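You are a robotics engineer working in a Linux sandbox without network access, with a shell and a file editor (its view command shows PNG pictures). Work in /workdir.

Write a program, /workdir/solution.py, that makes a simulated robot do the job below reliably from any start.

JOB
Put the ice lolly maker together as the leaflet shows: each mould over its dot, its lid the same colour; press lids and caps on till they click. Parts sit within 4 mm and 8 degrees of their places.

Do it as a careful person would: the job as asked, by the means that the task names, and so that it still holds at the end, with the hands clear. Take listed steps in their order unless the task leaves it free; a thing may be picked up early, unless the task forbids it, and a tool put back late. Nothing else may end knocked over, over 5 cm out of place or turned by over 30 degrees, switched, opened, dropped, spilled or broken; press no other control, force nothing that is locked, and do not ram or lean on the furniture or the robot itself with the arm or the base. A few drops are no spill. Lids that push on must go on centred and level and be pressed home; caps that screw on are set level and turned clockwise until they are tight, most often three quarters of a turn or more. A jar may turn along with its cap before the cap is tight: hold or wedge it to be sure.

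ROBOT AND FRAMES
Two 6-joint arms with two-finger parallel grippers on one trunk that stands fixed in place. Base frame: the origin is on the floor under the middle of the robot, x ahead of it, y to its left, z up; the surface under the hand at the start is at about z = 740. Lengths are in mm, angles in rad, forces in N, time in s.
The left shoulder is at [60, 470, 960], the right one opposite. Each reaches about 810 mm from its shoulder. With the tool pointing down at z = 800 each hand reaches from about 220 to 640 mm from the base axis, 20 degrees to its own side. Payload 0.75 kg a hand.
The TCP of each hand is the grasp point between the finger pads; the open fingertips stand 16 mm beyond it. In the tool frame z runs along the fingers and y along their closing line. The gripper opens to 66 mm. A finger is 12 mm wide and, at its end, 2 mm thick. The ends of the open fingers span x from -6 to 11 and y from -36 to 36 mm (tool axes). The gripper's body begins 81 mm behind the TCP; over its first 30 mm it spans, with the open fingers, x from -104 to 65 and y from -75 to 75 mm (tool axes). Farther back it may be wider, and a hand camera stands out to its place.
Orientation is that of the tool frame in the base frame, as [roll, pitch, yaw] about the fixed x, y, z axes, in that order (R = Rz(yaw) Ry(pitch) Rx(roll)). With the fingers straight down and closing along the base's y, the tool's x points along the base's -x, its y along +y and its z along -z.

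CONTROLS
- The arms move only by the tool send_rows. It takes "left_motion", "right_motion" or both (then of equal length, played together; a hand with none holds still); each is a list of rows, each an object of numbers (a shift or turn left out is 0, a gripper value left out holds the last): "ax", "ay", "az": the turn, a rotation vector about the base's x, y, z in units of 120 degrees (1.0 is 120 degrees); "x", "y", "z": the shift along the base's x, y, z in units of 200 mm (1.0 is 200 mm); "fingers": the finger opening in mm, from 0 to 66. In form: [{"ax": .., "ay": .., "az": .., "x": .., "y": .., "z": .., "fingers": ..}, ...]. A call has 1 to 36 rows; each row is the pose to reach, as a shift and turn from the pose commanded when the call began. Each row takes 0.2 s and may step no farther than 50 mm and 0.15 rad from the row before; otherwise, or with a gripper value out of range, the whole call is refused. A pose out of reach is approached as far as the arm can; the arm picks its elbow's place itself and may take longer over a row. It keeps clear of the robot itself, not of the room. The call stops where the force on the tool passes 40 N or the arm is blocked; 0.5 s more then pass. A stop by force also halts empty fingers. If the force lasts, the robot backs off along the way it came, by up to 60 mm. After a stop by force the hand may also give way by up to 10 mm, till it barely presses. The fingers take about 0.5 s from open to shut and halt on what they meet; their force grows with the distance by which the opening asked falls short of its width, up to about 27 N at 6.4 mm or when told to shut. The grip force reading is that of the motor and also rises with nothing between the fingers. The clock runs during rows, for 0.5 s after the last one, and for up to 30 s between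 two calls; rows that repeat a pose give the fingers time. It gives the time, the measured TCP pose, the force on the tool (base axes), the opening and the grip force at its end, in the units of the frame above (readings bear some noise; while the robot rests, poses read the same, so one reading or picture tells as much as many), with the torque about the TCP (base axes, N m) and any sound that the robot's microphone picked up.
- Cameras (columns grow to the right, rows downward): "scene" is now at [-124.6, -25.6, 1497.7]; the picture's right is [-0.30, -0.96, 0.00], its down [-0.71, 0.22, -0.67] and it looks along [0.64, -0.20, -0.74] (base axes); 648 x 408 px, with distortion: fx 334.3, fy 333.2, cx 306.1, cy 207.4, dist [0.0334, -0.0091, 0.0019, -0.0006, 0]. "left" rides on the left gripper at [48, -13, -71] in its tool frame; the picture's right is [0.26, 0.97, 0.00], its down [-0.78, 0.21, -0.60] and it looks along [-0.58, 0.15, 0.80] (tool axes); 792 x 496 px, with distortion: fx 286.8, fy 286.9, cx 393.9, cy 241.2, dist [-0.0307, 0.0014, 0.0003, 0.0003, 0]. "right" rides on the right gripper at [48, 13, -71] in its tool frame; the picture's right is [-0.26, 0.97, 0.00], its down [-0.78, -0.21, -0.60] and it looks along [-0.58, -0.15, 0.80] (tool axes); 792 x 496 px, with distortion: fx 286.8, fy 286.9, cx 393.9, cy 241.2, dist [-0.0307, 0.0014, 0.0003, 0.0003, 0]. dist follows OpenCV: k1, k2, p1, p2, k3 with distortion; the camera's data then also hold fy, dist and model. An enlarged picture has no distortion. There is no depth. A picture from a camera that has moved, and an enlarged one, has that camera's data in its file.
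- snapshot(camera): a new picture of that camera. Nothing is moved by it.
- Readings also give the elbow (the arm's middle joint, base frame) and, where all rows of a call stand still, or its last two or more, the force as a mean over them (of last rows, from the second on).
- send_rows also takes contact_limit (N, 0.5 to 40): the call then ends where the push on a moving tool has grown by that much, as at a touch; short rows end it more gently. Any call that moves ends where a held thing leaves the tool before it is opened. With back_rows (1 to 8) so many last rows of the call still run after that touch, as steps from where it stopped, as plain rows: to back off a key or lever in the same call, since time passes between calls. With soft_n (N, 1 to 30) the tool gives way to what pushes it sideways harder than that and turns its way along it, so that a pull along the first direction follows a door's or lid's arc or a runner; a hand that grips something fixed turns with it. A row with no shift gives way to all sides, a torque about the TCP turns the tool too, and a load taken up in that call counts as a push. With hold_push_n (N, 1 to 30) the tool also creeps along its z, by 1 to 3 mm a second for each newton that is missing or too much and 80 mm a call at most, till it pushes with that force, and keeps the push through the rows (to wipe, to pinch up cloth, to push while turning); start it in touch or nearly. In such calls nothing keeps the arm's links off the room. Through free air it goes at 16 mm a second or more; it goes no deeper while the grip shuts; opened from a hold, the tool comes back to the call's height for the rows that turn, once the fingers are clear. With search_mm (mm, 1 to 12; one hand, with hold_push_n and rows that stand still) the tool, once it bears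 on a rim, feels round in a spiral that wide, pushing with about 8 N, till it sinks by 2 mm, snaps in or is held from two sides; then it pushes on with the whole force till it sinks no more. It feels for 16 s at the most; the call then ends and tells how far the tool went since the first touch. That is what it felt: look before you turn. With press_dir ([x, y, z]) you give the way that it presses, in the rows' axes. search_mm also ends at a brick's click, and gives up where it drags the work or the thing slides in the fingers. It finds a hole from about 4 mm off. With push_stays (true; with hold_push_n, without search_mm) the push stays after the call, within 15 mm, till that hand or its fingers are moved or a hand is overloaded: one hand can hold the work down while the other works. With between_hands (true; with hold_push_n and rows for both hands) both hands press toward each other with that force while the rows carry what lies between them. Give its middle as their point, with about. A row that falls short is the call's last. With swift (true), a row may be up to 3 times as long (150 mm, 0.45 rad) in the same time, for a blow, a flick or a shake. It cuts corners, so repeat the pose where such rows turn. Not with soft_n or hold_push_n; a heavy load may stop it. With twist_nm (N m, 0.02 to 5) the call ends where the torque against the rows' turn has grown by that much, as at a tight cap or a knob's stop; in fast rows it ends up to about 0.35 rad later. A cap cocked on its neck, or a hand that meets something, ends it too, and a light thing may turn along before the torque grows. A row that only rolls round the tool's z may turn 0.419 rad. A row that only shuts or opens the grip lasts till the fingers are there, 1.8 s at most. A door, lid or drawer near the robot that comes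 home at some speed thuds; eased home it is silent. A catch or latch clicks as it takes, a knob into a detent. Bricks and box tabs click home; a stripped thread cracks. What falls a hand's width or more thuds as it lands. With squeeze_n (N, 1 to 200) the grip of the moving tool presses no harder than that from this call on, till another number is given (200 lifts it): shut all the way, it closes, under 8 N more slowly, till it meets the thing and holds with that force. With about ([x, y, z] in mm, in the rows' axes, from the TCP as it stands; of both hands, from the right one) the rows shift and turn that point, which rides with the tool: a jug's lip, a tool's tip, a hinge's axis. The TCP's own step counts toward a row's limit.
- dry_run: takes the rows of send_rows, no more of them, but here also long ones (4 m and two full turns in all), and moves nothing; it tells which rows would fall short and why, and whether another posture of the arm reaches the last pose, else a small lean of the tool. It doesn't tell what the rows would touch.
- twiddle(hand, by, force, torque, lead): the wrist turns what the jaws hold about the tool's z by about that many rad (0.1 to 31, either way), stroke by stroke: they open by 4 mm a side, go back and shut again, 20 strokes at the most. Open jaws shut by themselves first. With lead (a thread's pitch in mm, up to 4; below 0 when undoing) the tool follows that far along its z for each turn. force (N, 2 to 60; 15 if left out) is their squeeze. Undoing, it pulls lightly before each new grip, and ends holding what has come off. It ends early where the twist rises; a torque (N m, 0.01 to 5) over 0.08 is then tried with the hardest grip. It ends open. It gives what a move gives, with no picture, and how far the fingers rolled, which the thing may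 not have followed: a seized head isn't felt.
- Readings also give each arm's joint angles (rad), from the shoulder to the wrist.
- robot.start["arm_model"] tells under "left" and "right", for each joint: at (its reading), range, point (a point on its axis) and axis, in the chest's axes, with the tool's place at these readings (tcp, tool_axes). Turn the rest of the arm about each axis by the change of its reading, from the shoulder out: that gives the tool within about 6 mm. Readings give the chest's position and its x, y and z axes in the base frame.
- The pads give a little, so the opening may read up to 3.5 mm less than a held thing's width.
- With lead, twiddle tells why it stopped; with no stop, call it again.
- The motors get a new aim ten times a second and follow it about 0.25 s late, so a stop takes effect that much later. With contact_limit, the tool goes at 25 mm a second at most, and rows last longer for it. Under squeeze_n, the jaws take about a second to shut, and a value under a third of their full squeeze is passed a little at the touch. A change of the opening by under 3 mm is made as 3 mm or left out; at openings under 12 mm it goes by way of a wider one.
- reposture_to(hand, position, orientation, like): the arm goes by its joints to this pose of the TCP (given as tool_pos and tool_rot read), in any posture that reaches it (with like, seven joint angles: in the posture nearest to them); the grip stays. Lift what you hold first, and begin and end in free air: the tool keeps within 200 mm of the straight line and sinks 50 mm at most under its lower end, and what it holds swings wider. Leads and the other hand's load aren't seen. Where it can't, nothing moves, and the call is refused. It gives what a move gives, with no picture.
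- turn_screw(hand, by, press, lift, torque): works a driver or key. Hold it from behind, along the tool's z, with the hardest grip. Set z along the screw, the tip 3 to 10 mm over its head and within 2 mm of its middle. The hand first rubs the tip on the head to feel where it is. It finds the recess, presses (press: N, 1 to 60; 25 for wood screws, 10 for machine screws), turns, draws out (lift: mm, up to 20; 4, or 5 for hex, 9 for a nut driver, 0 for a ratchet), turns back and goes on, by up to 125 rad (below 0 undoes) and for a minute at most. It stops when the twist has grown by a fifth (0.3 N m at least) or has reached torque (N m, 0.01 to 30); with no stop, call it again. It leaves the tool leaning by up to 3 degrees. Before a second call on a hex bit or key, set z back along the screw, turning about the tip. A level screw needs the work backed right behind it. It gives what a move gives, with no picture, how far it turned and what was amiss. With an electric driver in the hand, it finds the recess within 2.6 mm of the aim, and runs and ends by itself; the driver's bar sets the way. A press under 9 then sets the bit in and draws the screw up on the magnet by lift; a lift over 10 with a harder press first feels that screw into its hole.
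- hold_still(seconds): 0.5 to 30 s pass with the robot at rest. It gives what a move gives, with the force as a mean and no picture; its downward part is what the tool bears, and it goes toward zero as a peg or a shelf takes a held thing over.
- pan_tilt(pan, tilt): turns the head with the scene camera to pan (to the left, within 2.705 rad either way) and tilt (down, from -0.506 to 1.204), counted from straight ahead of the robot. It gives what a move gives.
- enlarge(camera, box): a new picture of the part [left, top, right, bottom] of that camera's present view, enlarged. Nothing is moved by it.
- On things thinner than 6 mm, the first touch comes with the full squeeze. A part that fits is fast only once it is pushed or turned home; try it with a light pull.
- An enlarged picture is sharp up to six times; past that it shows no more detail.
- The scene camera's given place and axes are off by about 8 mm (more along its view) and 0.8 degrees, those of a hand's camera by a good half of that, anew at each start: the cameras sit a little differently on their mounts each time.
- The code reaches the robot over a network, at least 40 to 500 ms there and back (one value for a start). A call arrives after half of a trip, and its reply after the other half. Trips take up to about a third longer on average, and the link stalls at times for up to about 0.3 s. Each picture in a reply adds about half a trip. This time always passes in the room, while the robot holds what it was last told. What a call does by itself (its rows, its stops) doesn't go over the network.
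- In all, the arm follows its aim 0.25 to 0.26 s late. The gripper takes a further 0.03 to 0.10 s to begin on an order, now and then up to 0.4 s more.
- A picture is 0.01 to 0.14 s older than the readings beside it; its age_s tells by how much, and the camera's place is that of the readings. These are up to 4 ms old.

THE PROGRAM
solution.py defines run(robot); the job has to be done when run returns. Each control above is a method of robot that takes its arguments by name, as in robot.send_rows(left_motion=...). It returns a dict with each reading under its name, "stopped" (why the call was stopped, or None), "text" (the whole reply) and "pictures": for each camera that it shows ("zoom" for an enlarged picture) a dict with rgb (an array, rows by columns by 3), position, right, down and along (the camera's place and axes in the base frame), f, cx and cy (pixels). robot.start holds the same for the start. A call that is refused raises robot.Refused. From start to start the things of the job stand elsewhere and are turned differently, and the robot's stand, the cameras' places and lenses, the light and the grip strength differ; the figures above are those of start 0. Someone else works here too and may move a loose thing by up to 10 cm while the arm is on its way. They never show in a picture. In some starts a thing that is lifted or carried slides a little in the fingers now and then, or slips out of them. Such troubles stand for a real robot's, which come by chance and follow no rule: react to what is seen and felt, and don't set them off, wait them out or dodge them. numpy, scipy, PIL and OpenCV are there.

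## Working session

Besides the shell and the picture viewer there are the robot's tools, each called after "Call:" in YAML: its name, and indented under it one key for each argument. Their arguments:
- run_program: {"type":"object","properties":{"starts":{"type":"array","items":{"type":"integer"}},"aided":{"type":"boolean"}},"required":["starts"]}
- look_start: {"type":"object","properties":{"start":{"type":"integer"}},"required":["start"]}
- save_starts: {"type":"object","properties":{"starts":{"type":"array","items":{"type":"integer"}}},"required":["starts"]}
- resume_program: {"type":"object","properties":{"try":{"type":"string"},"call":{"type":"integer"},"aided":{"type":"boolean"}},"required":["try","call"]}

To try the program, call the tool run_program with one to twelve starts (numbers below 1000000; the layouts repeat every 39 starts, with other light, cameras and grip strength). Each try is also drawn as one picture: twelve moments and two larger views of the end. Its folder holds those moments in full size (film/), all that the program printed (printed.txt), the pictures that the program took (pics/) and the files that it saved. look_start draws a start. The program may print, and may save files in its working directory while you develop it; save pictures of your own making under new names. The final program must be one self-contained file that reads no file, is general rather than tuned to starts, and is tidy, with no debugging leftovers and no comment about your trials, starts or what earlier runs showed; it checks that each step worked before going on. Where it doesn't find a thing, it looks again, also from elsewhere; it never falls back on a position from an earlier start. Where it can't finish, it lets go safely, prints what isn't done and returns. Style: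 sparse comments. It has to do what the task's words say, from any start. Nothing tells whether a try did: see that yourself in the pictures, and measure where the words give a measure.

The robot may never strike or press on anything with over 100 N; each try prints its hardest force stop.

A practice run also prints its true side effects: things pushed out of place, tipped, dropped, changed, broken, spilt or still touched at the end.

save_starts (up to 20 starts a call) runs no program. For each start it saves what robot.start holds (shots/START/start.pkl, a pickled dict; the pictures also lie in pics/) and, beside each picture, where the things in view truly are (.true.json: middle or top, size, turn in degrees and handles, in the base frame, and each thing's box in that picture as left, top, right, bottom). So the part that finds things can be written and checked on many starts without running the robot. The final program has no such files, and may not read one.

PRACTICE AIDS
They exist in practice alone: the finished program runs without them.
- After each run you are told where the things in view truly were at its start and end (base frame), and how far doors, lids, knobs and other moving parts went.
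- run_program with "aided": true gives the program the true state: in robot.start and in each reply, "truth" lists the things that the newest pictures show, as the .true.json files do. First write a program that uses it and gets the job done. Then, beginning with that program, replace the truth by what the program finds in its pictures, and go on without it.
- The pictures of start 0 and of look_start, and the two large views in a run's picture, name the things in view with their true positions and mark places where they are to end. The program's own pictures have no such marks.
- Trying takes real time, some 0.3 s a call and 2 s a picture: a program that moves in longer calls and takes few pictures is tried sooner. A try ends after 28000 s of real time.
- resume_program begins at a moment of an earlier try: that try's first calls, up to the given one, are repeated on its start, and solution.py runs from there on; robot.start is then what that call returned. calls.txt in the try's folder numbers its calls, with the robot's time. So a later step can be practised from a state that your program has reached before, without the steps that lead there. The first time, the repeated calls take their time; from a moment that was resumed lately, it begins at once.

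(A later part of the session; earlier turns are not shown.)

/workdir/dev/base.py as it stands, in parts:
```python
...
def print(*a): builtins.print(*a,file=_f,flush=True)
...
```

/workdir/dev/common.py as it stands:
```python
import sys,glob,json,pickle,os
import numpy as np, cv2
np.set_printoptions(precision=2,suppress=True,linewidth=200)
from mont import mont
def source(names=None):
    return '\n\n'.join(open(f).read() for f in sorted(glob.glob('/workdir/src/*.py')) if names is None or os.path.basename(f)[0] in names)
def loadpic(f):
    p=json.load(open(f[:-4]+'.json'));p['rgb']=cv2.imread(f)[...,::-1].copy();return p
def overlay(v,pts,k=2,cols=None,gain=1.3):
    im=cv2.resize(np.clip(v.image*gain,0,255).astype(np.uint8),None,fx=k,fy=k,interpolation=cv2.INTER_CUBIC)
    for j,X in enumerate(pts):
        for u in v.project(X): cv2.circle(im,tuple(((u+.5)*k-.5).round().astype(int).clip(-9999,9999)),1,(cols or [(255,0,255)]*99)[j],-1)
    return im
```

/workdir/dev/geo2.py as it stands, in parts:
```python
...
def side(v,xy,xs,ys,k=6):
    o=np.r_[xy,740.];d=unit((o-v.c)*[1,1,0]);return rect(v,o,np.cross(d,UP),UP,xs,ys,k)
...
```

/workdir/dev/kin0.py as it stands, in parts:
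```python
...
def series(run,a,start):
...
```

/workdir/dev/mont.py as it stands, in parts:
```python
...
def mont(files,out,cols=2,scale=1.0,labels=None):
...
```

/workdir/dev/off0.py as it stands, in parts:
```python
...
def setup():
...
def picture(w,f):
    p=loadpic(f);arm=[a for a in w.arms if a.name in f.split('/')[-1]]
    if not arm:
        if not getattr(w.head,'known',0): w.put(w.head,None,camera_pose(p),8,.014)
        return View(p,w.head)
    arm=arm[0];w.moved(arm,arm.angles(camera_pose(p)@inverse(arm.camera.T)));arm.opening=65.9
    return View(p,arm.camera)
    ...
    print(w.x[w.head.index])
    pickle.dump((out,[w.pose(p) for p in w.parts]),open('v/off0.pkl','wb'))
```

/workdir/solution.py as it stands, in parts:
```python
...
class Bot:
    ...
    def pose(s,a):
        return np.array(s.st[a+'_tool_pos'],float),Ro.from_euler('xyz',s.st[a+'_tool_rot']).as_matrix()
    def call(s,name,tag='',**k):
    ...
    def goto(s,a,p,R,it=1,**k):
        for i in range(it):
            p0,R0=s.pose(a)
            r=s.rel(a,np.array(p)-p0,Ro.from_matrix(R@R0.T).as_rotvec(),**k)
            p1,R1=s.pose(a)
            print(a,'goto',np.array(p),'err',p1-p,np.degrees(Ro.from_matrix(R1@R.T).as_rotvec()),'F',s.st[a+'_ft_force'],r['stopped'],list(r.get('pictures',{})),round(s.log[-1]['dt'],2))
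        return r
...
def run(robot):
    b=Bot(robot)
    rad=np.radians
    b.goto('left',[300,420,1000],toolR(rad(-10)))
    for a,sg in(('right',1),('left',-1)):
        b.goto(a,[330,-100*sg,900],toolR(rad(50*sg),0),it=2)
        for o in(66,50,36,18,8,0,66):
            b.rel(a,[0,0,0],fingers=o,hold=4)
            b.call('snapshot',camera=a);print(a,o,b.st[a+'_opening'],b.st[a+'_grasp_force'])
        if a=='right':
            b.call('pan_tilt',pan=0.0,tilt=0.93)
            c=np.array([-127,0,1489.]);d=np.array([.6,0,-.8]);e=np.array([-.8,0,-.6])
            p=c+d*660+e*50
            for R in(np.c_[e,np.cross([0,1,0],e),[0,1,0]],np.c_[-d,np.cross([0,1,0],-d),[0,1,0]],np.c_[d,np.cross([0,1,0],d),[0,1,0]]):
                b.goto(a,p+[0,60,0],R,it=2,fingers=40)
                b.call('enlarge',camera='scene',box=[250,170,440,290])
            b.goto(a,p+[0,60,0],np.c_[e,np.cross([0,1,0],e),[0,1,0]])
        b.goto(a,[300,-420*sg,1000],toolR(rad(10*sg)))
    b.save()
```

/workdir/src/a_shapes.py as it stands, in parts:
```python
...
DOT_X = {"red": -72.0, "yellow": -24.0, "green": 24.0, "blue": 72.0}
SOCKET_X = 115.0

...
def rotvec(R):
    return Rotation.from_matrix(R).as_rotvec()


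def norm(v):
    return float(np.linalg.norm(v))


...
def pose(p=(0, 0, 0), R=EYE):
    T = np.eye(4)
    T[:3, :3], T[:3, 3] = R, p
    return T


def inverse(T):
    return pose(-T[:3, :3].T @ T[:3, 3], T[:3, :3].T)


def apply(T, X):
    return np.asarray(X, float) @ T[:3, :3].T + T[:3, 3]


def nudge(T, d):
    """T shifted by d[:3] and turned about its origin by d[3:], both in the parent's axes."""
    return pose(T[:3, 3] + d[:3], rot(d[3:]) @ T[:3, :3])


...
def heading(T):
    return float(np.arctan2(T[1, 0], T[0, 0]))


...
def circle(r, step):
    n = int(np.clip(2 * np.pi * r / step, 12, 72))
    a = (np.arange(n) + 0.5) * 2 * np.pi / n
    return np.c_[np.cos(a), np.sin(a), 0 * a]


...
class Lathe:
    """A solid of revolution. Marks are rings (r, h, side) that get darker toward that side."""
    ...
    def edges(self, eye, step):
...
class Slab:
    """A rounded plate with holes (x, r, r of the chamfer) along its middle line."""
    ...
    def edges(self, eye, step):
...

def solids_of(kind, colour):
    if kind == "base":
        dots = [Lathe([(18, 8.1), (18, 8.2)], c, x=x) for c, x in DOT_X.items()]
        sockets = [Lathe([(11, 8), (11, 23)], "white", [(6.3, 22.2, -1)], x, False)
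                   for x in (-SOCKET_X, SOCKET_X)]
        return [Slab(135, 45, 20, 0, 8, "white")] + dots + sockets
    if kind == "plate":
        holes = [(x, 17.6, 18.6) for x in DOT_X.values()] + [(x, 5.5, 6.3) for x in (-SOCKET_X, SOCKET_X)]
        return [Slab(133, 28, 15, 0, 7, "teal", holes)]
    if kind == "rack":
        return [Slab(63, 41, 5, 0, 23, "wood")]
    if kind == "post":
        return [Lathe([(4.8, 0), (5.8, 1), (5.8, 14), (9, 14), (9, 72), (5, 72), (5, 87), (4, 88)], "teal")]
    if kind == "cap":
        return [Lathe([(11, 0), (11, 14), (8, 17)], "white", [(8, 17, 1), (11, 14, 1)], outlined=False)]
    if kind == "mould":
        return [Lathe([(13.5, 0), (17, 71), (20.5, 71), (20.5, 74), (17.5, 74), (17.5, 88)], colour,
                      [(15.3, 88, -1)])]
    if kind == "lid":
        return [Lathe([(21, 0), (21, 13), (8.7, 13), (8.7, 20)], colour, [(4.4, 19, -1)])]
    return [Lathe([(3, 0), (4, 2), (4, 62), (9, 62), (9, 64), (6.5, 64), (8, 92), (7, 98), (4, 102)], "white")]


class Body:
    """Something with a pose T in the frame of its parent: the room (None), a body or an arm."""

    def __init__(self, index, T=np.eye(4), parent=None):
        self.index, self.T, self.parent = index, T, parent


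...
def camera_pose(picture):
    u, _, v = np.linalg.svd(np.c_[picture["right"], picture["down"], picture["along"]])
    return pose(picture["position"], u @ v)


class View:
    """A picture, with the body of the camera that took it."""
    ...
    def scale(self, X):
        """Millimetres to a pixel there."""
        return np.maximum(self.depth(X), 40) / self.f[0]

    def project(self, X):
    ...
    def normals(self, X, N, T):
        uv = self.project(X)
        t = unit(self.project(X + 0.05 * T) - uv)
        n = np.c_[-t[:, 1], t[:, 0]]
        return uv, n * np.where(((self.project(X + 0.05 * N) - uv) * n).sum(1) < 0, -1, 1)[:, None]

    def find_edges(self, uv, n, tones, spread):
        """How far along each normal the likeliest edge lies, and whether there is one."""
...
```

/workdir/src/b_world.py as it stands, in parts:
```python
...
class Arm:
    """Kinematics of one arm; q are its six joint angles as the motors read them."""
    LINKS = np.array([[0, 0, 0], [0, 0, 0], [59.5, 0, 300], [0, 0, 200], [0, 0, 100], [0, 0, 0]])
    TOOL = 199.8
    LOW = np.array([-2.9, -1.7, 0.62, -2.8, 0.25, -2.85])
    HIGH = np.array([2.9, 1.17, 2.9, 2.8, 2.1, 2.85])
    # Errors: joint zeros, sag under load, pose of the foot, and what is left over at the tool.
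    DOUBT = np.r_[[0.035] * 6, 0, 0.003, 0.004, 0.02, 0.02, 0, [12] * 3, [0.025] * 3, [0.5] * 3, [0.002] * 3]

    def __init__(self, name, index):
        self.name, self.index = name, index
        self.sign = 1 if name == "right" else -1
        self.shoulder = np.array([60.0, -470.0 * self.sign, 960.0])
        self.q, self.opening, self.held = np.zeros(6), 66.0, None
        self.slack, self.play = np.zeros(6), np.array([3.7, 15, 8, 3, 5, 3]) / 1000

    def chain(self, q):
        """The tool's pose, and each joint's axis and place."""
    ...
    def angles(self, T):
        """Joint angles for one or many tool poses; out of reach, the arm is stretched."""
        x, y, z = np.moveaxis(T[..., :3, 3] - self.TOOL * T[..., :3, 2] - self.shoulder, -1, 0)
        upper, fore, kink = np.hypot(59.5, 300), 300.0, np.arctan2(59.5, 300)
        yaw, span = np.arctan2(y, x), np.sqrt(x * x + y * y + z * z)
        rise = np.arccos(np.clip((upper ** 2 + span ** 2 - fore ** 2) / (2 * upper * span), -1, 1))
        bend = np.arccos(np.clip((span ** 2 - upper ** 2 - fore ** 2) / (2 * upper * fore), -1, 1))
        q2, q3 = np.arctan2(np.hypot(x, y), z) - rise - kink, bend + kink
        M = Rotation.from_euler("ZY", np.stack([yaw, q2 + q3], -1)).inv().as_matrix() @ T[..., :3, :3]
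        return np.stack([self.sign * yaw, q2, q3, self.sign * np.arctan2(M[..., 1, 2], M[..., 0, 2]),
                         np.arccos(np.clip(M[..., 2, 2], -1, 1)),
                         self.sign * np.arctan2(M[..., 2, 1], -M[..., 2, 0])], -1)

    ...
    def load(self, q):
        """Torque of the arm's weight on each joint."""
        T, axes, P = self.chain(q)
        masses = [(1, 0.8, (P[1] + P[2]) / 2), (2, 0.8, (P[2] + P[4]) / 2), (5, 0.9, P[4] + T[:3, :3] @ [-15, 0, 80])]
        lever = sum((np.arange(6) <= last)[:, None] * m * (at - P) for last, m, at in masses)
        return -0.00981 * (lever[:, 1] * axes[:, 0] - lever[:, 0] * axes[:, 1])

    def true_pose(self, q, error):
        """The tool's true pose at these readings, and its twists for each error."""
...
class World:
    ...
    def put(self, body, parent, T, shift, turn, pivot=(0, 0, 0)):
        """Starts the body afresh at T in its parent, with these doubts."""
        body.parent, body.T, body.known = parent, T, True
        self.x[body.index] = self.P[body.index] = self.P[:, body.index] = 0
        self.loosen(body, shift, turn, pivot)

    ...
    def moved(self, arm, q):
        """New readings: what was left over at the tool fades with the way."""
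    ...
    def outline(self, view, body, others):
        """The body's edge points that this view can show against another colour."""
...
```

```bash
cd /workdir && cat > dev/ba.py <<'E'
from off0 import *
import off0,scipy.sparse as sp,scipy.sparse.linalg as spl
G=dict(ba=135,bb=45,bc=20,dr=18,pitch=48,bz=8,sx=115,sr=6.3,sz=22.2,so=11,soz=23,
 pa=133,pb=28,pc=15,pt=7,ph=17.6,pch=1,ps=5.5,psx=115,ppitch=48,
 por=9,posh=72,popr=5,potop=88,
 cr=11,ch=14,ctr=8,ctop=17,
 mb=13.5,mu=17,mf0=71,mf=20.5,mf1=74,mn=17.5,mtop=88,mi=15.3,
 lr=21,lh=13,lb=8.7,ltop=20,lhole=4.4,lhz=19,
 sts=4,stc0=62,stc=9,stc1=64,sth0=6.5,sth1=8,sth1z=92,sth2=7,sth2z=98,sth3=4,sttop=102)
FIX=['pitch','bz']
def solids(kind,colour,g):
    if kind=='base':
        return [Slab(g.ba,g.bb,g.bc,0,g.bz,'white')]+[Lathe([(g.dr,g.bz+.1),(g.dr,g.bz+.2)],c,x=x/48*g.pitch) for c,x in DOT_X.items()]+[Lathe([(g.so,8),(g.so,g.soz)],'white',[(g.sr,g.sz,-1),(g.so,g.soz,1)],x,False) for x in(-g.sx,g.sx)]
    if kind=='plate': return [Slab(g.pa,g.pb,g.pc,7-g.pt,7,'teal',[(x/48*g.ppitch,g.ph,g.ph+g.pch) for x in DOT_X.values()]+[(x,g.ps,g.ps+.8) for x in(-g.psx,g.psx)])]
    if kind=='post': return [Lathe([(4.8,0),(5.8,1),(5.8,14),(g.por,14),(g.por,g.posh),(g.popr,g.posh),(g.popr,g.potop-1),(g.popr-1,g.potop)],'teal')]
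    if kind=='cap': return [Lathe([(g.cr,0),(g.cr,g.ch),(g.ctr,g.ctop)],'white',[(g.ctr,g.ctop,1),(g.cr,g.ch,1)],outlined=False)]
    if kind=='mould': return [Lathe([(g.mb,0),(g.mu,g.mf0),(g.mf,g.mf0),(g.mf,g.mf1),(g.mn,g.mf1),(g.mn,g.mtop)],colour,[(g.mi,g.mtop,-1)])]
    if kind=='lid': return [Lathe([(g.lr,0),(g.lr,g.lh),(g.lb,g.lh),(g.lb,g.ltop)],colour,[(g.lhole,g.lhz,-1)])]
    if kind=='stick': return [Lathe([(3,0),(g.sts,2),(g.sts,g.stc0),(g.stc,g.stc0),(g.stc,g.stc1),(g.sth0,g.stc1),(g.sth1,g.sth1z),(g.sth2,g.sth2z),(g.sth3,g.sttop)],'white')]
    return solids_of(kind,colour)
from types import SimpleNamespace as NS
w=setup();cams,poses=pickle.load(open('v/off0.pkl','rb'))
for p,T in zip(w.parts,poses):
    if p.known: w.put(p,None,pose([*T[:2,3],p.T[2,3]],T[:3,:3] if 0 else rot(UP*heading(T)*(p.kind in('base','plate','rack')))),0,0)
for p,xy in((w.lids[2],None),(w.lids[3],None)): pass
V=[]
for f,T in cams:
    v=picture(w,f);v.T=T;v.q=v.camera.parent.q.copy() if v.camera.parent else None;v.name=f;V.append(v)
# unlisted lids
z=V[3];w.put(w.lids[3],None,pose([*z.hit([[560,238]],753)[0][:2],740]),0,0)
z=V[-2];w.put(w.lids[2],None,pose([*z.hit([[475,50]],753)[0][:2],740]),0,0)
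keys=[k for k in G if k not in FIX];G0=dict(G);parts=[p for p in w.parts if p.known and p.kind!='rack']
nk=len(keys);npar=nk+3*len(parts);N=npar+6*len(V)
def setsol(p,g): p.solids=solids(p.kind,p.colour,NS(**g))
dep={'base':('ba','bb','bc','dr','sx','sr','sz','so','soz'),'plate':('pa','pb','pc','pt','ph','pch','ps','psx','ppitch'),'post':('por','posh','popr','potop'),'cap':('cr','ch','ctr','ctop'),'mould':[k for k in G if k[0]=='m'],'lid':[k for k in G if k[0]=='l'],'stick':[k for k in G if k[:2]=='st']}
for it,spread in enumerate((4,3,2.5,2,1.6,1.4,1.4)):
    for p in w.parts:setsol(p,G)
    H=np.zeros((N,N));b=np.zeros(N);stat={}
    for j,v in enumerate(V):
        arm=v.camera.parent
        if arm:
            mount=nudge(arm.camera.T,np.array([-8,-5.8,5.5,0,0,0] if arm.sign>0 else[-6.3,2.3,3.6,0,0,0]))
            w.pose=lambda body,P=World.pose: v.T@inverse(mount) if body is arm else P(w,body)
        for k,p in enumerate(parts):
            others=[(o,o.T) for o in w.parts if o.known and o is not p]
            X,Nn,Tn,tones=w.outline(v,p,others)
            if len(X)<10 or v.scale(X).mean()>1.1: continue
            eye=apply(inverse(p.T),v.eye);step=max(5*v.scale(apply(p.T,UP*p.height/2)),1.5);A=apply(p.T,p.edges(eye,step)[0])
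            idx=np.linalg.norm(X[:,None]-A,axis=2).argmin(1)
            uv,n=v.normals(X,Nn,Tn);miss,found=v.find_edges(uv,n,tones,spread)
            g=np.stack([((v.project(X+.01*e)-uv)*n).sum(1)*100 for e in EYE],1)
            J=np.zeros((len(X),N))
            for key in dep[p.kind]:
                setsol(p,{**G,key:G[key]+1e-4});B=apply(p.T,p.edges(eye,step)[0])
                if len(B)==len(A): J[:,keys.index(key)]=((B-A)[idx]*g).sum(1)*1e4
            setsol(p,G)
            J[:,nk+3*k:nk+3*k+3]=np.c_[g[:,:2],np.cross(X-p.T[:3,3],g)[:,2]*(p.kind in('base','plate'))]
            jj=0 if j<4 else j
            J[:,npar+6*jj:npar+6*jj+6]=-np.c_[g,np.cross(X-v.eye,g)]
            wt=found/.25/(1+(miss/(.5*spread))**2)**2
            c=np.where(np.abs(J).max(0)>0)[0];Jc=J[:,c];H[np.ix_(c,c)]+=(Jc.T*wt)@Jc;b[c]+=(Jc.T*wt)@miss
            stat.setdefault(p.kind,[]).append(np.where(found,np.abs(miss),9))
    pr=np.r_[[1/4]*nk,[1,1,1e3]*len(parts),[.05,.05,.05,1e3,1e3,1e3]*len(V)];H+=np.diag(pr);b[:nk]+=[(G0[k]-G[k])/4 for k in keys]
    d=np.linalg.solve(H,b);sd=np.sqrt(np.diag(np.linalg.inv(H)))
    for i,k in enumerate(keys):G[k]+=d[i]
    for k,p in enumerate(parts):e=d[nk+3*k:][:3];p.T=nudge(p.T,np.array([e[0],e[1],0,0,0,e[2]]))
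    for j,v in enumerate(V):v.T=nudge(v.T,d[npar+6*(0 if j<4 else j):][:6])
    print({k:(round(float(np.median(np.concatenate(x))),2),round(float((np.concatenate(x)<1).mean()),2)) for k,x in stat.items()})
print(' '.join(f'{k}={G[k]:.2f}({sd[i]:.2f})' for i,k in enumerate(keys)))
print([(p.name,p.T[:2,3].round(1).tolist()) for p in parts])
pickle.dump(([(v.name,v.T) for v in V],[p.T for p in w.parts],G),open('v/ba.pkl','wb'))
E
time python3 dev/ba.py
```

```text
{'base': (2.0, 0.22), 'plate': (0.46, 0.82), 'mould': (0.76, 0.6), 'post': (0.78, 0.57), 'lid': (1.79, 0.29), 'stick': (1.33, 0.44), 'cap': (0.71, 0.65)}
{'base': (0.52, 0.75), 'post': (0.25, 0.84), 'cap': (0.36, 0.81), 'mould': (0.37, 0.87), 'lid': (0.78, 0.59), 'stick': (0.81, 0.54), 'plate': (0.26, 0.92)}
{'base': (0.29, 0.92), 'post': (0.24, 0.88), 'cap': (0.37, 0.82), 'mould': (0.37, 0.88), 'lid': (0.54, 0.71), 'stick': (0.77, 0.54), 'plate': (0.3, 0.89)}
{'base': (0.23, 0.95), 'post': (0.22, 0.88), 'cap': (0.35, 0.84), 'mould': (0.36, 0.87), 'lid': (0.49, 0.74), 'stick': (0.71, 0.55), 'plate': (0.33, 0.87)}
{'base': (0.19, 0.96), 'post': (0.21, 0.88), 'cap': (0.31, 0.86), 'mould': (0.36, 0.86), 'lid': (0.48, 0.74), 'stick': (0.66, 0.55), 'plate': (0.35, 0.85)}
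{'base': (0.17, 0.97), 'post': (0.19, 0.88), 'cap': (0.26, 0.85), 'mould': (0.36, 0.84), 'lid': (0.48, 0.71), 'stick': (0.62, 0.54), 'plate': (0.35, 0.84)}
{'base': (0.15, 0.97), 'post': (0.18, 0.88), 'cap': (0.2, 0.85), 'mould': (0.35, 0.84), 'lid': (0.47, 0.7), 'stick': (0.56, 0.53), 'plate': (0.36, 0.82)}
ba=134.83(0.03) bb=44.78(0.01) bc=20.54(0.07) dr=17.88(0.01) sx=114.93(0.03) sr=6.16(0.01) sz=22.95(0.03) so=10.79(0.02) soz=23.94(0.03) pa=132.15(0.05) pb=26.22(0.04) pc=15.49(0.13) pt=9.70(0.07) ph=18.25(0.04) pch=2.23(0.07) ps=6.63(0.08) psx=115.05(0.16) ppitch=47.85(0.03) por=8.80(0.02) posh=68.26(0.08) popr=4.82(0.03) potop=84.22(0.07) cr=11.00(0.01) ch=9.83(0.05) ctr=8.01(0.02) ctop=13.03(0.06) mb=13.63(0.02) mu=16.74(0.02) mf0=66.46(0.06) mf=20.19(0.01) mf1=69.36(0.06) mn=16.68(0.01) mtop=84.09(0.04) mi=14.85(0.01) lr=21.19(0.02) lh=8.31(0.07) lb=10.11(0.43) ltop=16.36(0.35) lhole=4.13(0.02) lhz=15.70(0.06) sts=3.92(0.04) stc0=62.00(2.00) stc=9.00(2.00) stc1=64.02(2.00) sth0=6.25(0.19) sth1=7.95(0.06) sth1z=91.57(0.52) sth2=7.01(0.13) sth2z=96.49(0.26) sth3=3.40(1.24) sttop=99.07(0.55)
[('base', [404.6, -16.6]), ('plate', [534.2, -10.9]), ('post', [445.3, -244.7]), ('post', [494.6, -251.1]), ('cap', [307.8, -62.4]), ('cap', [258.0, 149.8]), ('red mould', [438.3, 202.0]), ('yellow mould', [298.5, 42.8]), ('green mould', [511.4, 206.4]), ('blue mould', [306.4, 218.3]), ('red lid', [278.0, -338.4]), ('yellow lid', [592.8, -358.0]), ('green lid', [363.2, -246.2]), ('blue lid', [296.8, -112.5]), ('stick', [439.1, -288.8]), ('stick', [433.0, -332.6]), ('stick', [488.2, -295.1]), ('stick', [482.1, -339.3])]
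real	0m36.124s
user	0m36.537s
sys	0m0.458s
```

```bash
cd /workdir && python3 - <<'E'
s=open('dev/ba.py').read()
s=s.replace("bz=8,sx=115,sr=6.3,sz=22.2,so=11,soz=23","bz=12,sx=115,sr=6.2,sz=27,so=11,soz=28").replace("(g.so,8)","(g.so,12)").replace("ppitch=48,","ppitch=48,pz=7,").replace("7-g.pt,7,","g.pz-g.pt,g.pz,").replace("'ppitch')","'ppitch','pz')").replace("(4,3,2.5,2,1.6,1.4,1.4)","(5,4,3,3,2.5,2,1.6,1.4,1.4,1.4)").replace("mf0=71,mf=20.5,mf1=74,mn=17.5","mf0=70.5,mf=20.3,mf1=73.4,mn=16.8").replace("lh=13","lh=12.3")
s=s.replace("v=picture(w,f);v.T=T;","v=picture(w,f);v.T=nudge(T,np.array([0,0,4.,0,0,0]));")
s=s.replace("    print({k:","    if it>6:print({k:")
open('dev/ba.py','w').write(s)
E
time python3 dev/ba.py
cat > dev/ba2.py <<'E'
from off0 import *
src=open('dev/ba.py').read();exec(src[src.index('def solids'):src.index('w=setup()')])
w=setup();cams,poses,G=pickle.load(open('v/ba.pkl','rb'))
for p,T in zip(w.parts,poses): w.put(p,None,T,0,0);p.solids=solids(p.kind,p.colour,NS(**G))
def crop(name,part,size=360,mm=None,pt=None):
    f,T=[c for c in cams if name in c[0]][0];v=picture(w,f);v.T=T
    c=apply(part.T,UP*part.height/2 if pt is None else pt);u=v.project(c);half=(mm or part.height/2+part.radius*.7)/v.scale(c);k=size/2/half
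    M=np.array([[k,0,size/2-k*u[0]],[0,k,size/2-k*u[1]]]);raw=loadpic(f)['rgb']
    im=cv2.warpAffine(np.clip(raw*1.5,0,255).astype(np.uint8),M,(size,size),flags=cv2.INTER_CUBIC)
    X=apply(part.T,part.edges(apply(inverse(part.T),v.eye),2.5)[0])
    for p in v.project(X): cv2.circle(im,tuple((M@np.r_[p,1]).round().astype(int)),1,(255,0,255),-1)
    return im
mont([crop('007_zoom',w.sticks[0],520,45),crop('007_zoom',w.posts[0],520,40),crop('009_zoom',w.moulds[1],520,48),crop('009_zoom',w.lids[3],520,26),crop('009_zoom',w.caps[0],520,18),crop('006_zoom',w.plate,520,45,[-95,0,7]),crop('006_zoom',w.base,520,25,[115,0,20]),crop('003_start0/pics/030',w.sticks[0],520,40),crop('003_start0/pics/026',w.lids[3],520,26)],'v/a.png',3)
E
python3 dev/ba2.py
```

```text
{'base': (0.1, 0.97), 'post': (0.2, 0.78), 'cap': (0.08, 0.98), 'mould': (0.23, 0.94), 'lid': (0.11, 0.97), 'stick': (0.47, 0.55), 'plate': (0.11, 0.93)}
{'base': (0.1, 0.97), 'post': (0.2, 0.78), 'cap': (0.08, 0.98), 'mould': (0.22, 0.94), 'lid': (0.11, 0.96), 'stick': (0.49, 0.54), 'plate': (0.11, 0.93)}
{'base': (0.1, 0.97), 'post': (0.19, 0.78), 'cap': (0.08, 0.98), 'mould': (0.21, 0.93), 'lid': (0.11, 0.96), 'stick': (0.49, 0.54), 'plate': (0.11, 0.93)}
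ba=134.76(0.03) bb=44.69(0.01) bc=20.43(0.07) dr=17.88(0.01) sx=115.00(0.02) sr=6.17(0.01) sz=26.79(0.03) so=10.78(0.02) soz=27.81(0.03) pa=132.61(0.05) pb=27.59(0.03) pc=16.00(0.12) pt=6.75(0.06) ph=17.69(0.03) pch=0.83(0.06) ps=5.46(0.05) psx=114.93(0.09) ppitch=48.01(0.02) pz=7.06(0.06) por=8.83(0.02) posh=71.63(0.09) popr=4.83(0.03) potop=87.66(0.08) cr=11.01(0.01) ch=13.63(0.04) ctr=11.01(0.01) ctop=13.63(0.04) mb=13.18(0.02) mu=17.06(0.02) mf0=69.85(0.05) mf=20.29(0.01) mf1=72.70(0.05) mn=16.72(0.01) mtop=87.72(0.04) mi=14.89(0.01) lr=20.88(0.01) lh=11.41(0.05) lb=5.48(0.67) ltop=20.19(0.49) lhole=4.13(0.02) lhz=18.29(0.05) sts=3.92(0.04) stc0=62.49(0.17) stc=9.05(0.05) stc1=64.46(0.14) sth0=6.15(0.13) sth1=8.04(0.05) sth1z=93.83(0.52) sth2=7.05(0.13) sth2z=98.81(0.25) sth3=3.92(0.57) sttop=101.95(0.39)
[('base', [404.2, -16.1]), ('plate', [535.3, -10.5]), ('post', [444.8, -244.7]), ('post', [494.3, -251.2]), ('cap', [307.3, -61.8]), ('cap', [258.0, 150.6]), ('red mould', [439.2, 203.1]), ('yellow mould', [298.3, 43.6]), ('green mould', [512.8, 207.3]), ('blue mould', [306.9, 220.2]), ('red lid', [277.8, -341.8]), ('yellow lid', [594.2, -358.5]), ('green lid', [363.1, -246.7]), ('blue lid', [296.6, -112.6]), ('stick', [439.0, -289.4]), ('stick', [433.2, -333.9]), ('stick', [488.6, -295.7]), ('stick', [482.8, -340.4])]
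real	0m48.315s
user	0m49.159s
sys	0m0.340s
```

View /workdir/v/a.png

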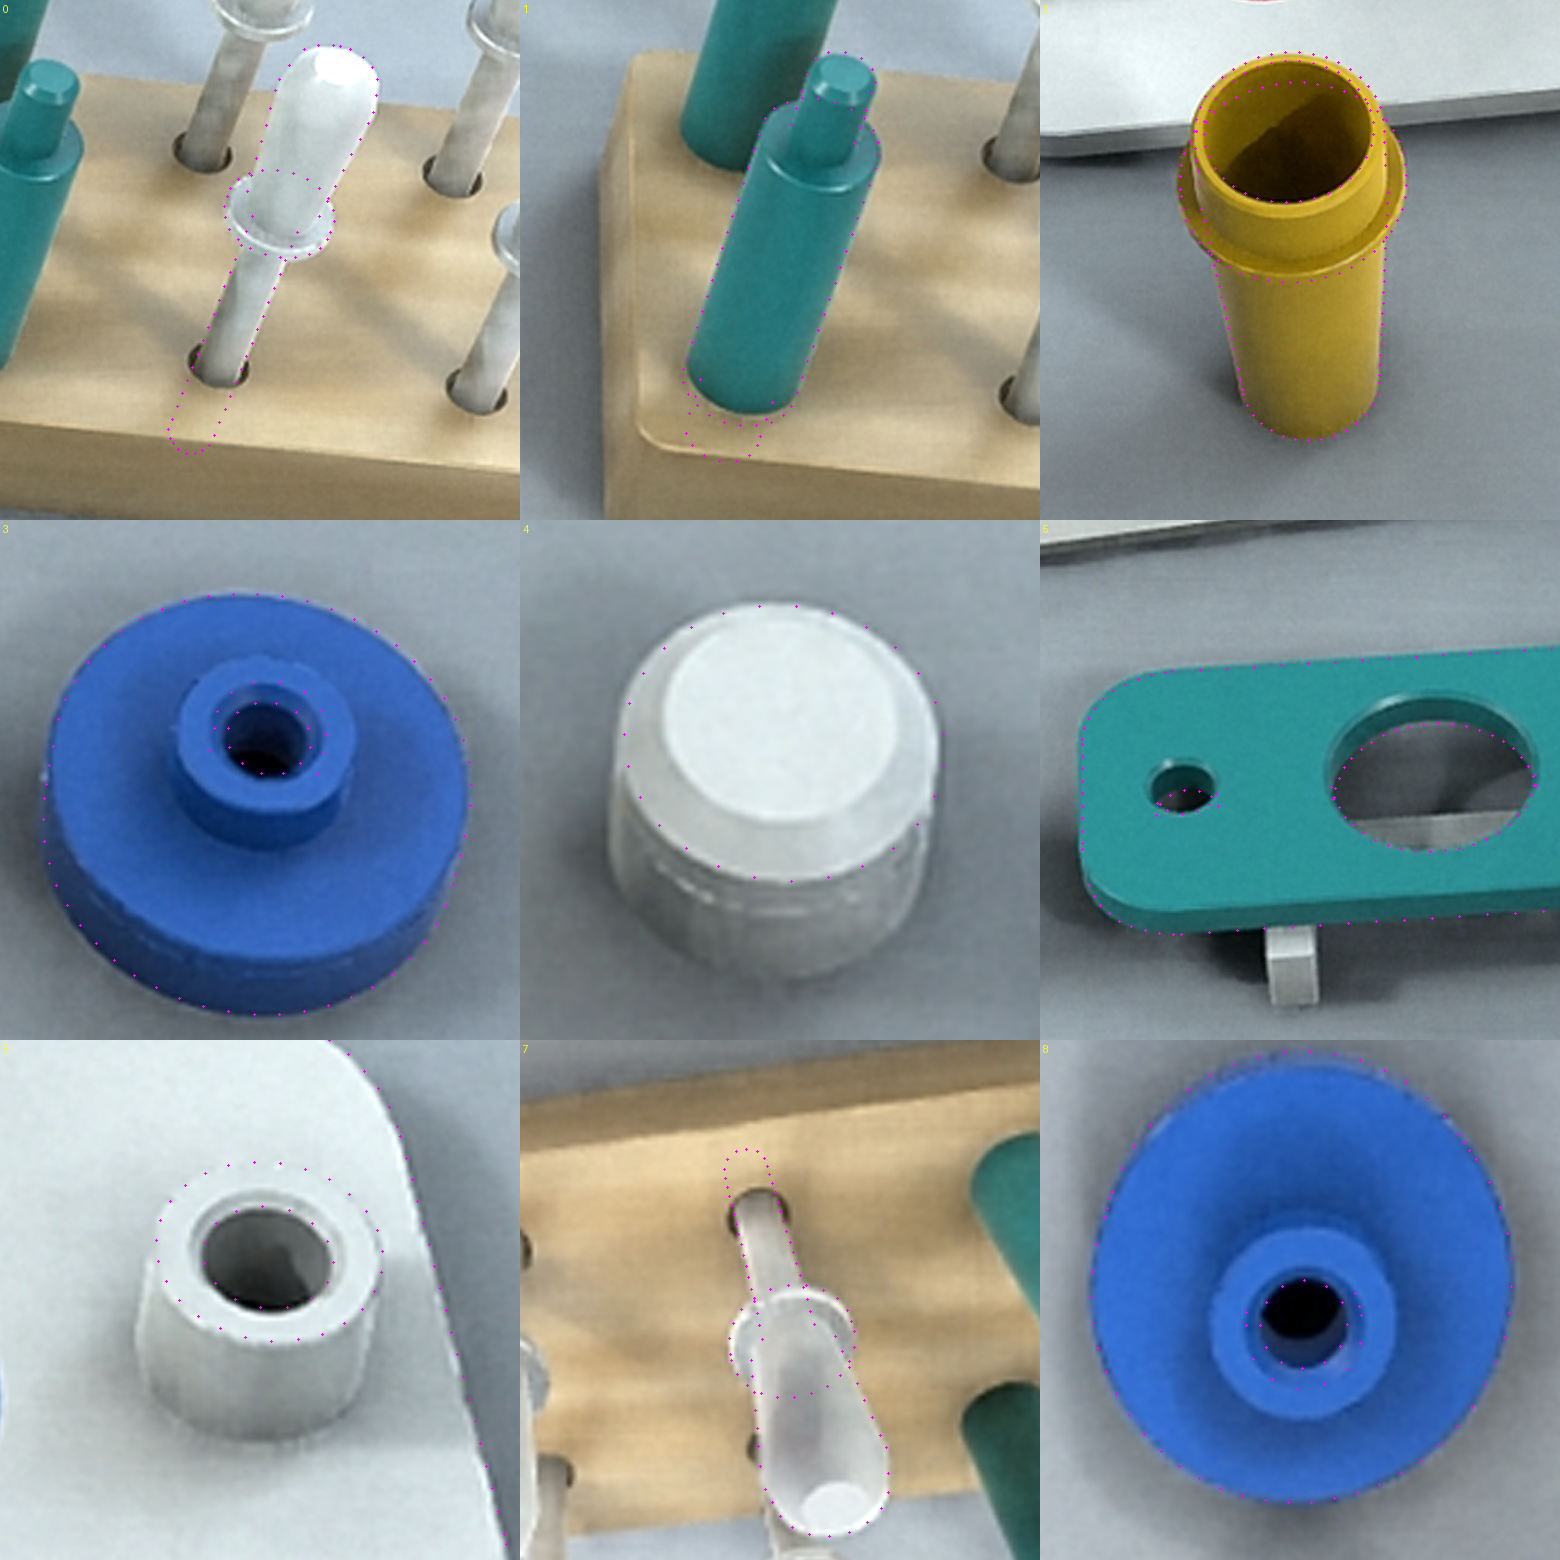

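```bash
cd /workdir && python3 - <<'E'
s=open('src/a_shapes.py').read()
i=s.index('def solids_of');j=s.index('class Body:')
s=s[:i]+'''def solids_of(kind, colour):
    if kind == "base":
        dots = [Lathe([(17.9, 12.1), (17.9, 12.2)], c, x=x) for c, x in DOT_X.items()]
        sockets = [Lathe([(10.8, 12), (10.8, 27.8)], "white", [(6.2, 26.8, -1)], x, False) for x in SOCKET_X]
        return [Slab(134.8, 44.7, 20.4, 0, 12, "white")] + dots + sockets
    if kind == "plate":
        holes = [(x, 17.7, 18.5) for x in DOT_X.values()] + [(x, 5.5, 6.3) for x in SOCKET_X]
        return [Slab(132.7, 27.7, 16, 0.2, 7, "teal", holes)]
    if kind == "rack":
        return [Slab(63, 41, 5, 0, 24, "wood")]
    if kind == "post":
        return [Lathe([(4.8, 0), (5.8, 1), (5.8, 15), (8.85, 15.2), (8.85, 71.7), (4.85, 71.7), (4.85, 86.7),
                       (3.85, 87.7)], "teal")]
    if kind == "cap":
        return [Lathe([(11, 0), (11, 13.6), (8, 17)], "white", [(8, 17, 1), (11, 13.6, 1)], outlined=False)]
    if kind == "mould":
        return [Lathe([(13.2, 0), (17.05, 69.9), (20.3, 69.9), (20.3, 72.7), (16.75, 72.7), (16.75, 87.7)], colour,
                      [(14.9, 87.7, -1)])]
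    if kind == "lid":
        return [Lathe([(20.9, 0), (20.9, 11.4), (8.7, 11.4), (8.7, 20)], colour, [(4.15, 18.6, -1)])]
    return [Lathe([(3, 0), (3.9, 2), (3.9, 62.3), (9, 62.3), (9, 64.5), (6.15, 64.5), (8, 93.8), (7, 98.8), (3.9, 102)],
                  "white")]


'''+s[j:]
s=s.replace("SOCKET_X = 115.0","SOCKET_X = (-115.0, 115.0)")
open('src/a_shapes.py','w').write(s)
E
cat > dev/stiff.py <<'E'
import sys;sys.path.insert(0,'dev')
from kin0 import *
for run,a in(('runs/005_start0','right'),('runs/004_start0','right'),('runs/004_start0','left')):
    q,qc,tau,g=series(run,a,0);e=qc-q
    print(run,a,len(q))
    for j in range(6):
        X=np.c_[e[:,j],g[:,j],np.ones(len(e))];c=np.linalg.lstsq(X,tau[:,j],rcond=None)[0]
        print('  J',j+1,c,'res',(tau[:,j]-X@c).std().round(3),'tau std',tau[:,j].std().round(3),'e mean/std mrad',(e[:,j].mean()*1e3).round(1),(e[:,j].std()*1e3).round(1))
E
python3 dev/stiff.py
```

```text
runs/005_start0 right 81
  J 1 [-58.54   0.     0.49] res 0.281 tau std 0.315 e mean/std mrad 7.4 2.5
  J 2 [-71.13  -9.55  78.69] res 1.28 tau std 1.437 e mean/std mrad -6.2 8.9
  J 3 [-316.66   28.07 -109.82] res 0.924 tau std 2.265 e mean/std mrad 0.4 6.3
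  J 4 [-6.78  7.09  0.39] res 0.086 tau std 0.087 e mean/std mrad -22.9 1.2
  J 5 [159.74  77.86 -20.52] res 1.065 tau std 1.289 e mean/std mrad -11.4 4.1
  J 6 [-1.51 50.24 -0.12] res 0.025 tau std 0.029 e mean/std mrad 17.1 2.0
runs/004_start0 right 28
  J 1 [19.27  0.   -0.19] res 0.593 tau std 0.6 e mean/std mrad 5.5 4.6
  J 2 [-18.42   0.1   -0.09] res 0.549 tau std 0.588 e mean/std mrad -1.9 11.2
  J 3 [-156.75    3.89  -14.27] res 2.206 tau std 2.879 e mean/std mrad -2.2 11.7
  J 4 [0.56 0.35 0.  ] res 0.2 tau std 0.215 e mean/std mrad -20.2 28.5
  J 5 [30.77 -2.42  0.89] res 1.722 tau std 1.815 e mean/std mrad -6.8 15.2
  J 6 [ 0.17 -8.55 -0.02] res 0.049 tau std 0.052 e mean/std mrad 21.6 30.4
runs/004_start0 left 28
  J 1 [11.81  0.    0.14] res 0.637 tau std 0.639 e mean/std mrad 4.3 4.4
  J 2 [-5.1   0.24 -0.84] res 0.954 tau std 1.026 e mean/std mrad 0.5 13.1
  J 3 [-116.4     3.09  -11.65] res 2.959 tau std 3.53 e mean/std mrad -10.1 15.5
  J 4 [-1.44  0.75 -0.07] res 0.216 tau std 0.257 e mean/std mrad -14.8 18.2
  J 5 [ 1.71 -4.9   1.78] res 2.208 tau std 2.307 e mean/std mrad -2.4 16.2
  J 6 [ -1.13 -11.73   0.  ] res 0.051 tau std 0.062 e mean/std mrad 14.1 19.9
```

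```bash
cd /workdir && cat > src/c_rig.py <<'E'
# ---------------------------------------------------------------- the robot

def tool_axes(azimuth, tilt, roll=0.0):
    """Fingers down, their tips leaning toward the azimuth; the camera is on the near side."""
    turns = np.stack(np.broadcast_arrays(azimuth, np.pi - np.asarray(tilt), roll), -1)
    return Rotation.from_euler("ZYX", turns).as_matrix()


def raised(T, height):
    T = np.array(T)
    T[..., 2, 3] += height
    return T


def between(A, B, t):
    return nudge(A, t * np.r_[B[:3, 3] - A[:3, 3], rotvec(B[:3, :3] @ A[:3, :3].T)])


def gap(A, B):
    return norm(A[:3, 3] - B[:3, 3]), norm(rotvec(A[:3, :3] @ B[:3, :3].T))


class Rig:
    """Moves the arms to true poses and takes the pictures."""

    def __init__(self, robot, world):
        self.robot, self.world = robot, world
        self.read(robot.start)
        for arm in world.arms:
            mount = inverse(arm.chain(arm.q)[0]) @ camera_pose(robot.start["pictures"][arm.name])
            world.put(arm.camera, arm, mount, [4.5, 4, 5], 0.008)

    def read(self, reply):
        for arm in self.world.arms:
            R = Rotation.from_euler("xyz", reply[arm.name + "_tool_rot"]).as_matrix()
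            self.world.moved(arm, arm.angles(pose(reply[arm.name + "_tool_pos"], R)))
            arm.opening = float(reply[arm.name + "_opening"])
            arm.force = np.array(reply[arm.name + "_ft_force"], float)
        self.reply = reply

    def readings_for(self, arm, T):
        return arm.readings_for(T, self.world.x[arm.index])

    def send(self, arm, aims, fingers=None, **options):
        """Gives the motors these aims in turn. False if the arm didn't get through them."""
        last = origin = arm.chain(arm.q + arm.slack)[0]
        poses = []
        for aim in aims:
            T = arm.chain(aim)[0]
            shift, turn = gap(T, last)
            count = int(max(shift / 45, turn / 0.14)) + 1
            poses += [between(last, T, (k + 1) / count) for k in range(count)]
            last = T
        poses.append(last)
        for first in range(0, len(poses), 36):
            rows = []
            for T in poses[first:first + 36]:
                step = np.r_[(T[:3, 3] - origin[:3, 3]) / 200, rotvec(T[:3, :3] @ origin[:3, :3].T) / (120 * DEG)]
                rows.append(dict(zip(("x", "y", "z", "ax", "ay", "az"), step.tolist())))
                if fingers is not None:
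                    rows[-1]["fingers"] = float(fingers)
            origin = T
            self.read(self.robot.send_rows(**{arm.name + "_motion": rows}, **options))
            if self.reply["stopped"] or "out of reach" in self.reply["text"]:
                arm.slack = np.zeros(6)
                return False
        arm.slack = aims[-1] - arm.q
        return True

    def follow(self, arm, path, touch=False, **options):
        """Leads the joints along the path, taking up their play wherever one reverses."""
        before, slack, q, aims = arm.slack, arm.slack, arm.q, []
        run = np.zeros(6)
        for goal in path:
            step = np.where(np.abs(goal - q) > arm.STILL, goal - q, 0)
            slack = np.where(step == 0, slack, np.sign(step) * arm.play)
            run = np.where(run * step < 0, step, run + step)
            q = q + step
            aims.append(q + slack)
        start = arm.q
        if not self.send(arm, aims, **options):
            return False
        if not touch:
            swing = np.abs(slack - before) / arm.play
            learn = (swing > 1.5) & (swing < 2.5) & (np.abs(q - start).max() < 0.12) & (np.abs(run) > 0.002)
            over = (arm.q - q) * np.sign(slack) / 2
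            arm.play = np.clip(arm.play - 0.35 * over * learn, 0.3 * arm.PLAY, 2 * arm.PLAY)
            sliding = (np.abs(run) > 0.002) & ((arm.q - q + run) * np.sign(run) > 0.0015)
            arm.slack = np.where(sliding, np.sign(run) * arm.play, np.clip(arm.slack, -arm.play, arm.play))
        return True

    def line(self, arm, goals, step=25.0, **options):
        """Straight through these true tool poses, slowing toward the last."""
        path, last = [], self.world.pose(arm)
        for goal in goals:
            shift, turn = gap(goal, last)
            count = int(max(shift, turn * 250) / step) + 1
            t = np.arange(1, count + 1) / count
            if goal is goals[-1] and max(shift, turn * 250) / count > 5:
                t = np.r_[t[:-1], 1 - np.array([0.4, 0.12, 0]) / count]
            path += [self.readings_for(arm, between(last, goal, s)) for s in t]
            last = goal
        return self.follow(arm, path, **options)

    def swing(self, arm, goal, floor, **options):
        """By the joints to a true pose, with the tool no lower than the floor on the way."""
        error, start, end = self.world.x[arm.index], arm.q, self.readings_for(arm, goal)
        count = int(norm((end - start) * [15, 15, 13, 8, 9, 8])) + 2
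        path = []
        for t in np.r_[np.arange(1, count), count - np.array([0.4, 0.12, 0])] / count:
            T = arm.true_pose(start + t * (end - start), error)[0]
            q = self.readings_for(arm, raised(T, max(0.0, floor - T[2, 3])))
            path.append(np.clip(q, arm.LOW - 0.08, arm.HIGH + 0.04))
        return self.follow(arm, path, **options)

    def grip(self, arm, opening, **options):
        return self.send(arm, [arm.q + arm.slack] * 2, fingers=opening, **options)

    def hand_view(self, arm):
        picture = self.robot.snapshot(camera=arm.name)["pictures"][arm.name]
        self.world.moved(arm, arm.angles(camera_pose(picture) @ inverse(arm.camera.T)))
        return View(picture, arm.camera)

    def aim_head(self):
        self.read(self.robot.pan_tilt(pan=0.0, tilt=0.93))
        self.overview = View(self.robot.snapshot(camera="scene")["pictures"]["scene"], self.world.head)
        self.world.put(self.world.head, None, self.overview.T, 8, 0.014)

    def head_view(self, points, focal):
        """Enlarged pictures of the scene camera that cover these points, joined into one."""
        wide = self.overview
        wide.T = self.world.pose(self.world.head)
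        limit = np.array(wide.free.shape[::-1])
        size = np.ceil(limit * max(wide.f[0] / focal, 1 / 6))
        uv = np.clip(wide.project(np.array(points, float)), 0, limit)
        counts = np.ceil(np.ptp(uv, axis=0) / (0.94 * size)).clip(1).astype(int)
        middle, tiles = (uv.min(0) + uv.max(0)) / 2, []
        for place in itertools.product(*map(range, counts)):
            corner = np.clip(middle + (place - (counts - 1) / 2) * 0.92 * size - size / 2, 0, limit - size).round()
            box = np.r_[corner, corner + size].astype(int).tolist()
            tiles.append(self.robot.enlarge(camera="scene", box=box)["pictures"]["zoom"])
        f = tiles[0]["f"]
        low = np.min([np.array([-t["cx"], -t["cy"]]) * f / t["f"] for t in tiles], axis=0)
        high = np.max([(t["rgb"].shape[1::-1] - np.array([t["cx"], t["cy"]])) * f / t["f"] for t in tiles], axis=0)
        whole = np.zeros((*(high - low).round().astype(int)[::-1], 3), np.uint8)
        for t in tiles:
            k = f / t["f"]
            M = np.array([[k, 0, -k * t["cx"] - low[0]], [0, k, -k * t["cy"] - low[1]]])
            cv2.warpAffine(np.ascontiguousarray(t["rgb"]), M, whole.shape[1::-1], whole, borderMode=cv2.BORDER_TRANSPARENT)
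        return View(dict(tiles[0], rgb=whole, cx=-low[0], cy=-low[1]), self.world.head)
E
python3 - <<'E'
s=open('/workdir/src/b_world.py').read()
s=s.replace('''        self.slack, self.play = np.zeros(6), np.array([3.7, 15, 8, 3, 5, 3]) / 1000
''','''        self.slack, self.play, self.force = np.zeros(6), self.PLAY, np.zeros(3)
''').replace('''    # Errors: joint zeros''','''    # A joint rests until its aim is this far off; smaller steps than STILL aren't made.
    PLAY = np.array([3.7, 15, 8, 3, 5, 3]) / 1000
    STILL = np.array([0.5, 0.9, 1.0, 2.0, 2.0, 2.5]) / 1000
    # Errors: joint zeros''')
open('/workdir/src/b_world.py','w').write(s)
E
cat > dev/rec.py <<'E'
# ---- dev recorder
import pickle, time, builtins, traceback, os
np.set_printoptions(precision=2, suppress=True, linewidth=220)
_f = open("log.txt", "w")
def log(*a): builtins.print(*a, file=_f, flush=True)
class Recorder:
    def __init__(s, robot):
        s.r = robot; s.start = robot.start; s.Refused = robot.Refused; s.n = 0
        s.f = open("calls.pkl", "wb"); s.dump("start", {}, robot.start)
    def dump(s, name, k, r):
        r = dict(r)
        if r.get("pictures"):
            r["pictures"] = {c: {**{a: b for a, b in p.items() if a != "rgb"}} for c, p in r["pictures"].items()}
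        pickle.dump((s.n, name, k, r), s.f); s.f.flush()
    def __getattr__(s, name):
        def call(**k):
            r = getattr(s.r, name)(**k); s.n += 1; s.dump(name, k, r); s.last = r
            return r
        return call
E
cat > dev/build.sh <<'E'
#!/bin/bash
# usage: build.sh letters tail...
cd /workdir; L=$1; shift
for f in src/[$L]_*.py "$@"; do cat $f; echo; echo; done | sed -e :a -e '/^\n*$/{$d;N;ba' -e '}' > solution.py
python3 -c "import ast;ast.parse(open('solution.py').read())"
E
chmod +x dev/build.sh
cat > dev/e1.py <<'E'
def run(robot):
    robot=Recorder(robot);w=World();rig=Rig(robot,w)
    for arm in w.arms:
        goal=pose([260,-480*arm.sign,1040],tool_axes(0,0))
        ok=rig.swing(arm,goal,min(w.pose(arm)[2,3],1040));log(arm.name,ok,(w.pose(arm)-goal)[:3,3],robot.last['time_s'])
    rig.aim_head()
    v=rig.head_view([[x,y,z] for x in(215,760) for y in(-520,400) for z in(740,850)],1300)
    pickle.dump(dict(rgb=None,image=np.clip(v.image,0,255).astype(np.uint8),f=v.f,c=v.centre,T=v.T),open('mosaic.pkl','wb'))
    log(v.image.shape,robot.n)
    for arm in w.arms:
        for az,tilt,p in((40,10,[330,-130,930]),(75,25,[400,-170,900])):
            goal=pose(np.array(p)*[1,arm.sign,1],tool_axes(az*DEG*arm.sign,tilt*DEG))
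            ok=rig.swing(arm,goal,min(w.pose(arm)[2,3],p[2]));log(arm.name,ok,(w.pose(arm)-goal)[:3,3],robot.last['time_s'])
            for d in ([3,0,0],[0,3,0],[-3,0,0],[0,-3,-5],[0,0,-5],[0,0,5]):
                goal=nudge(goal,np.r_[d,0,0,0]);rig.line(arm,[goal]);log('  ',d,(w.pose(arm)-goal)[:3,3],rotvec(w.pose(arm)[:3,:3]@goal[:3,:3].T)/DEG,arm.play*1000,arm.force)
            rig.hand_view(arm)
        rig.swing(arm,pose([260,-480*arm.sign,1040],tool_axes(0,0)),900)
E
dev/build.sh abc dev/rec.py dev/e1.py
```

```text
(no output)
```

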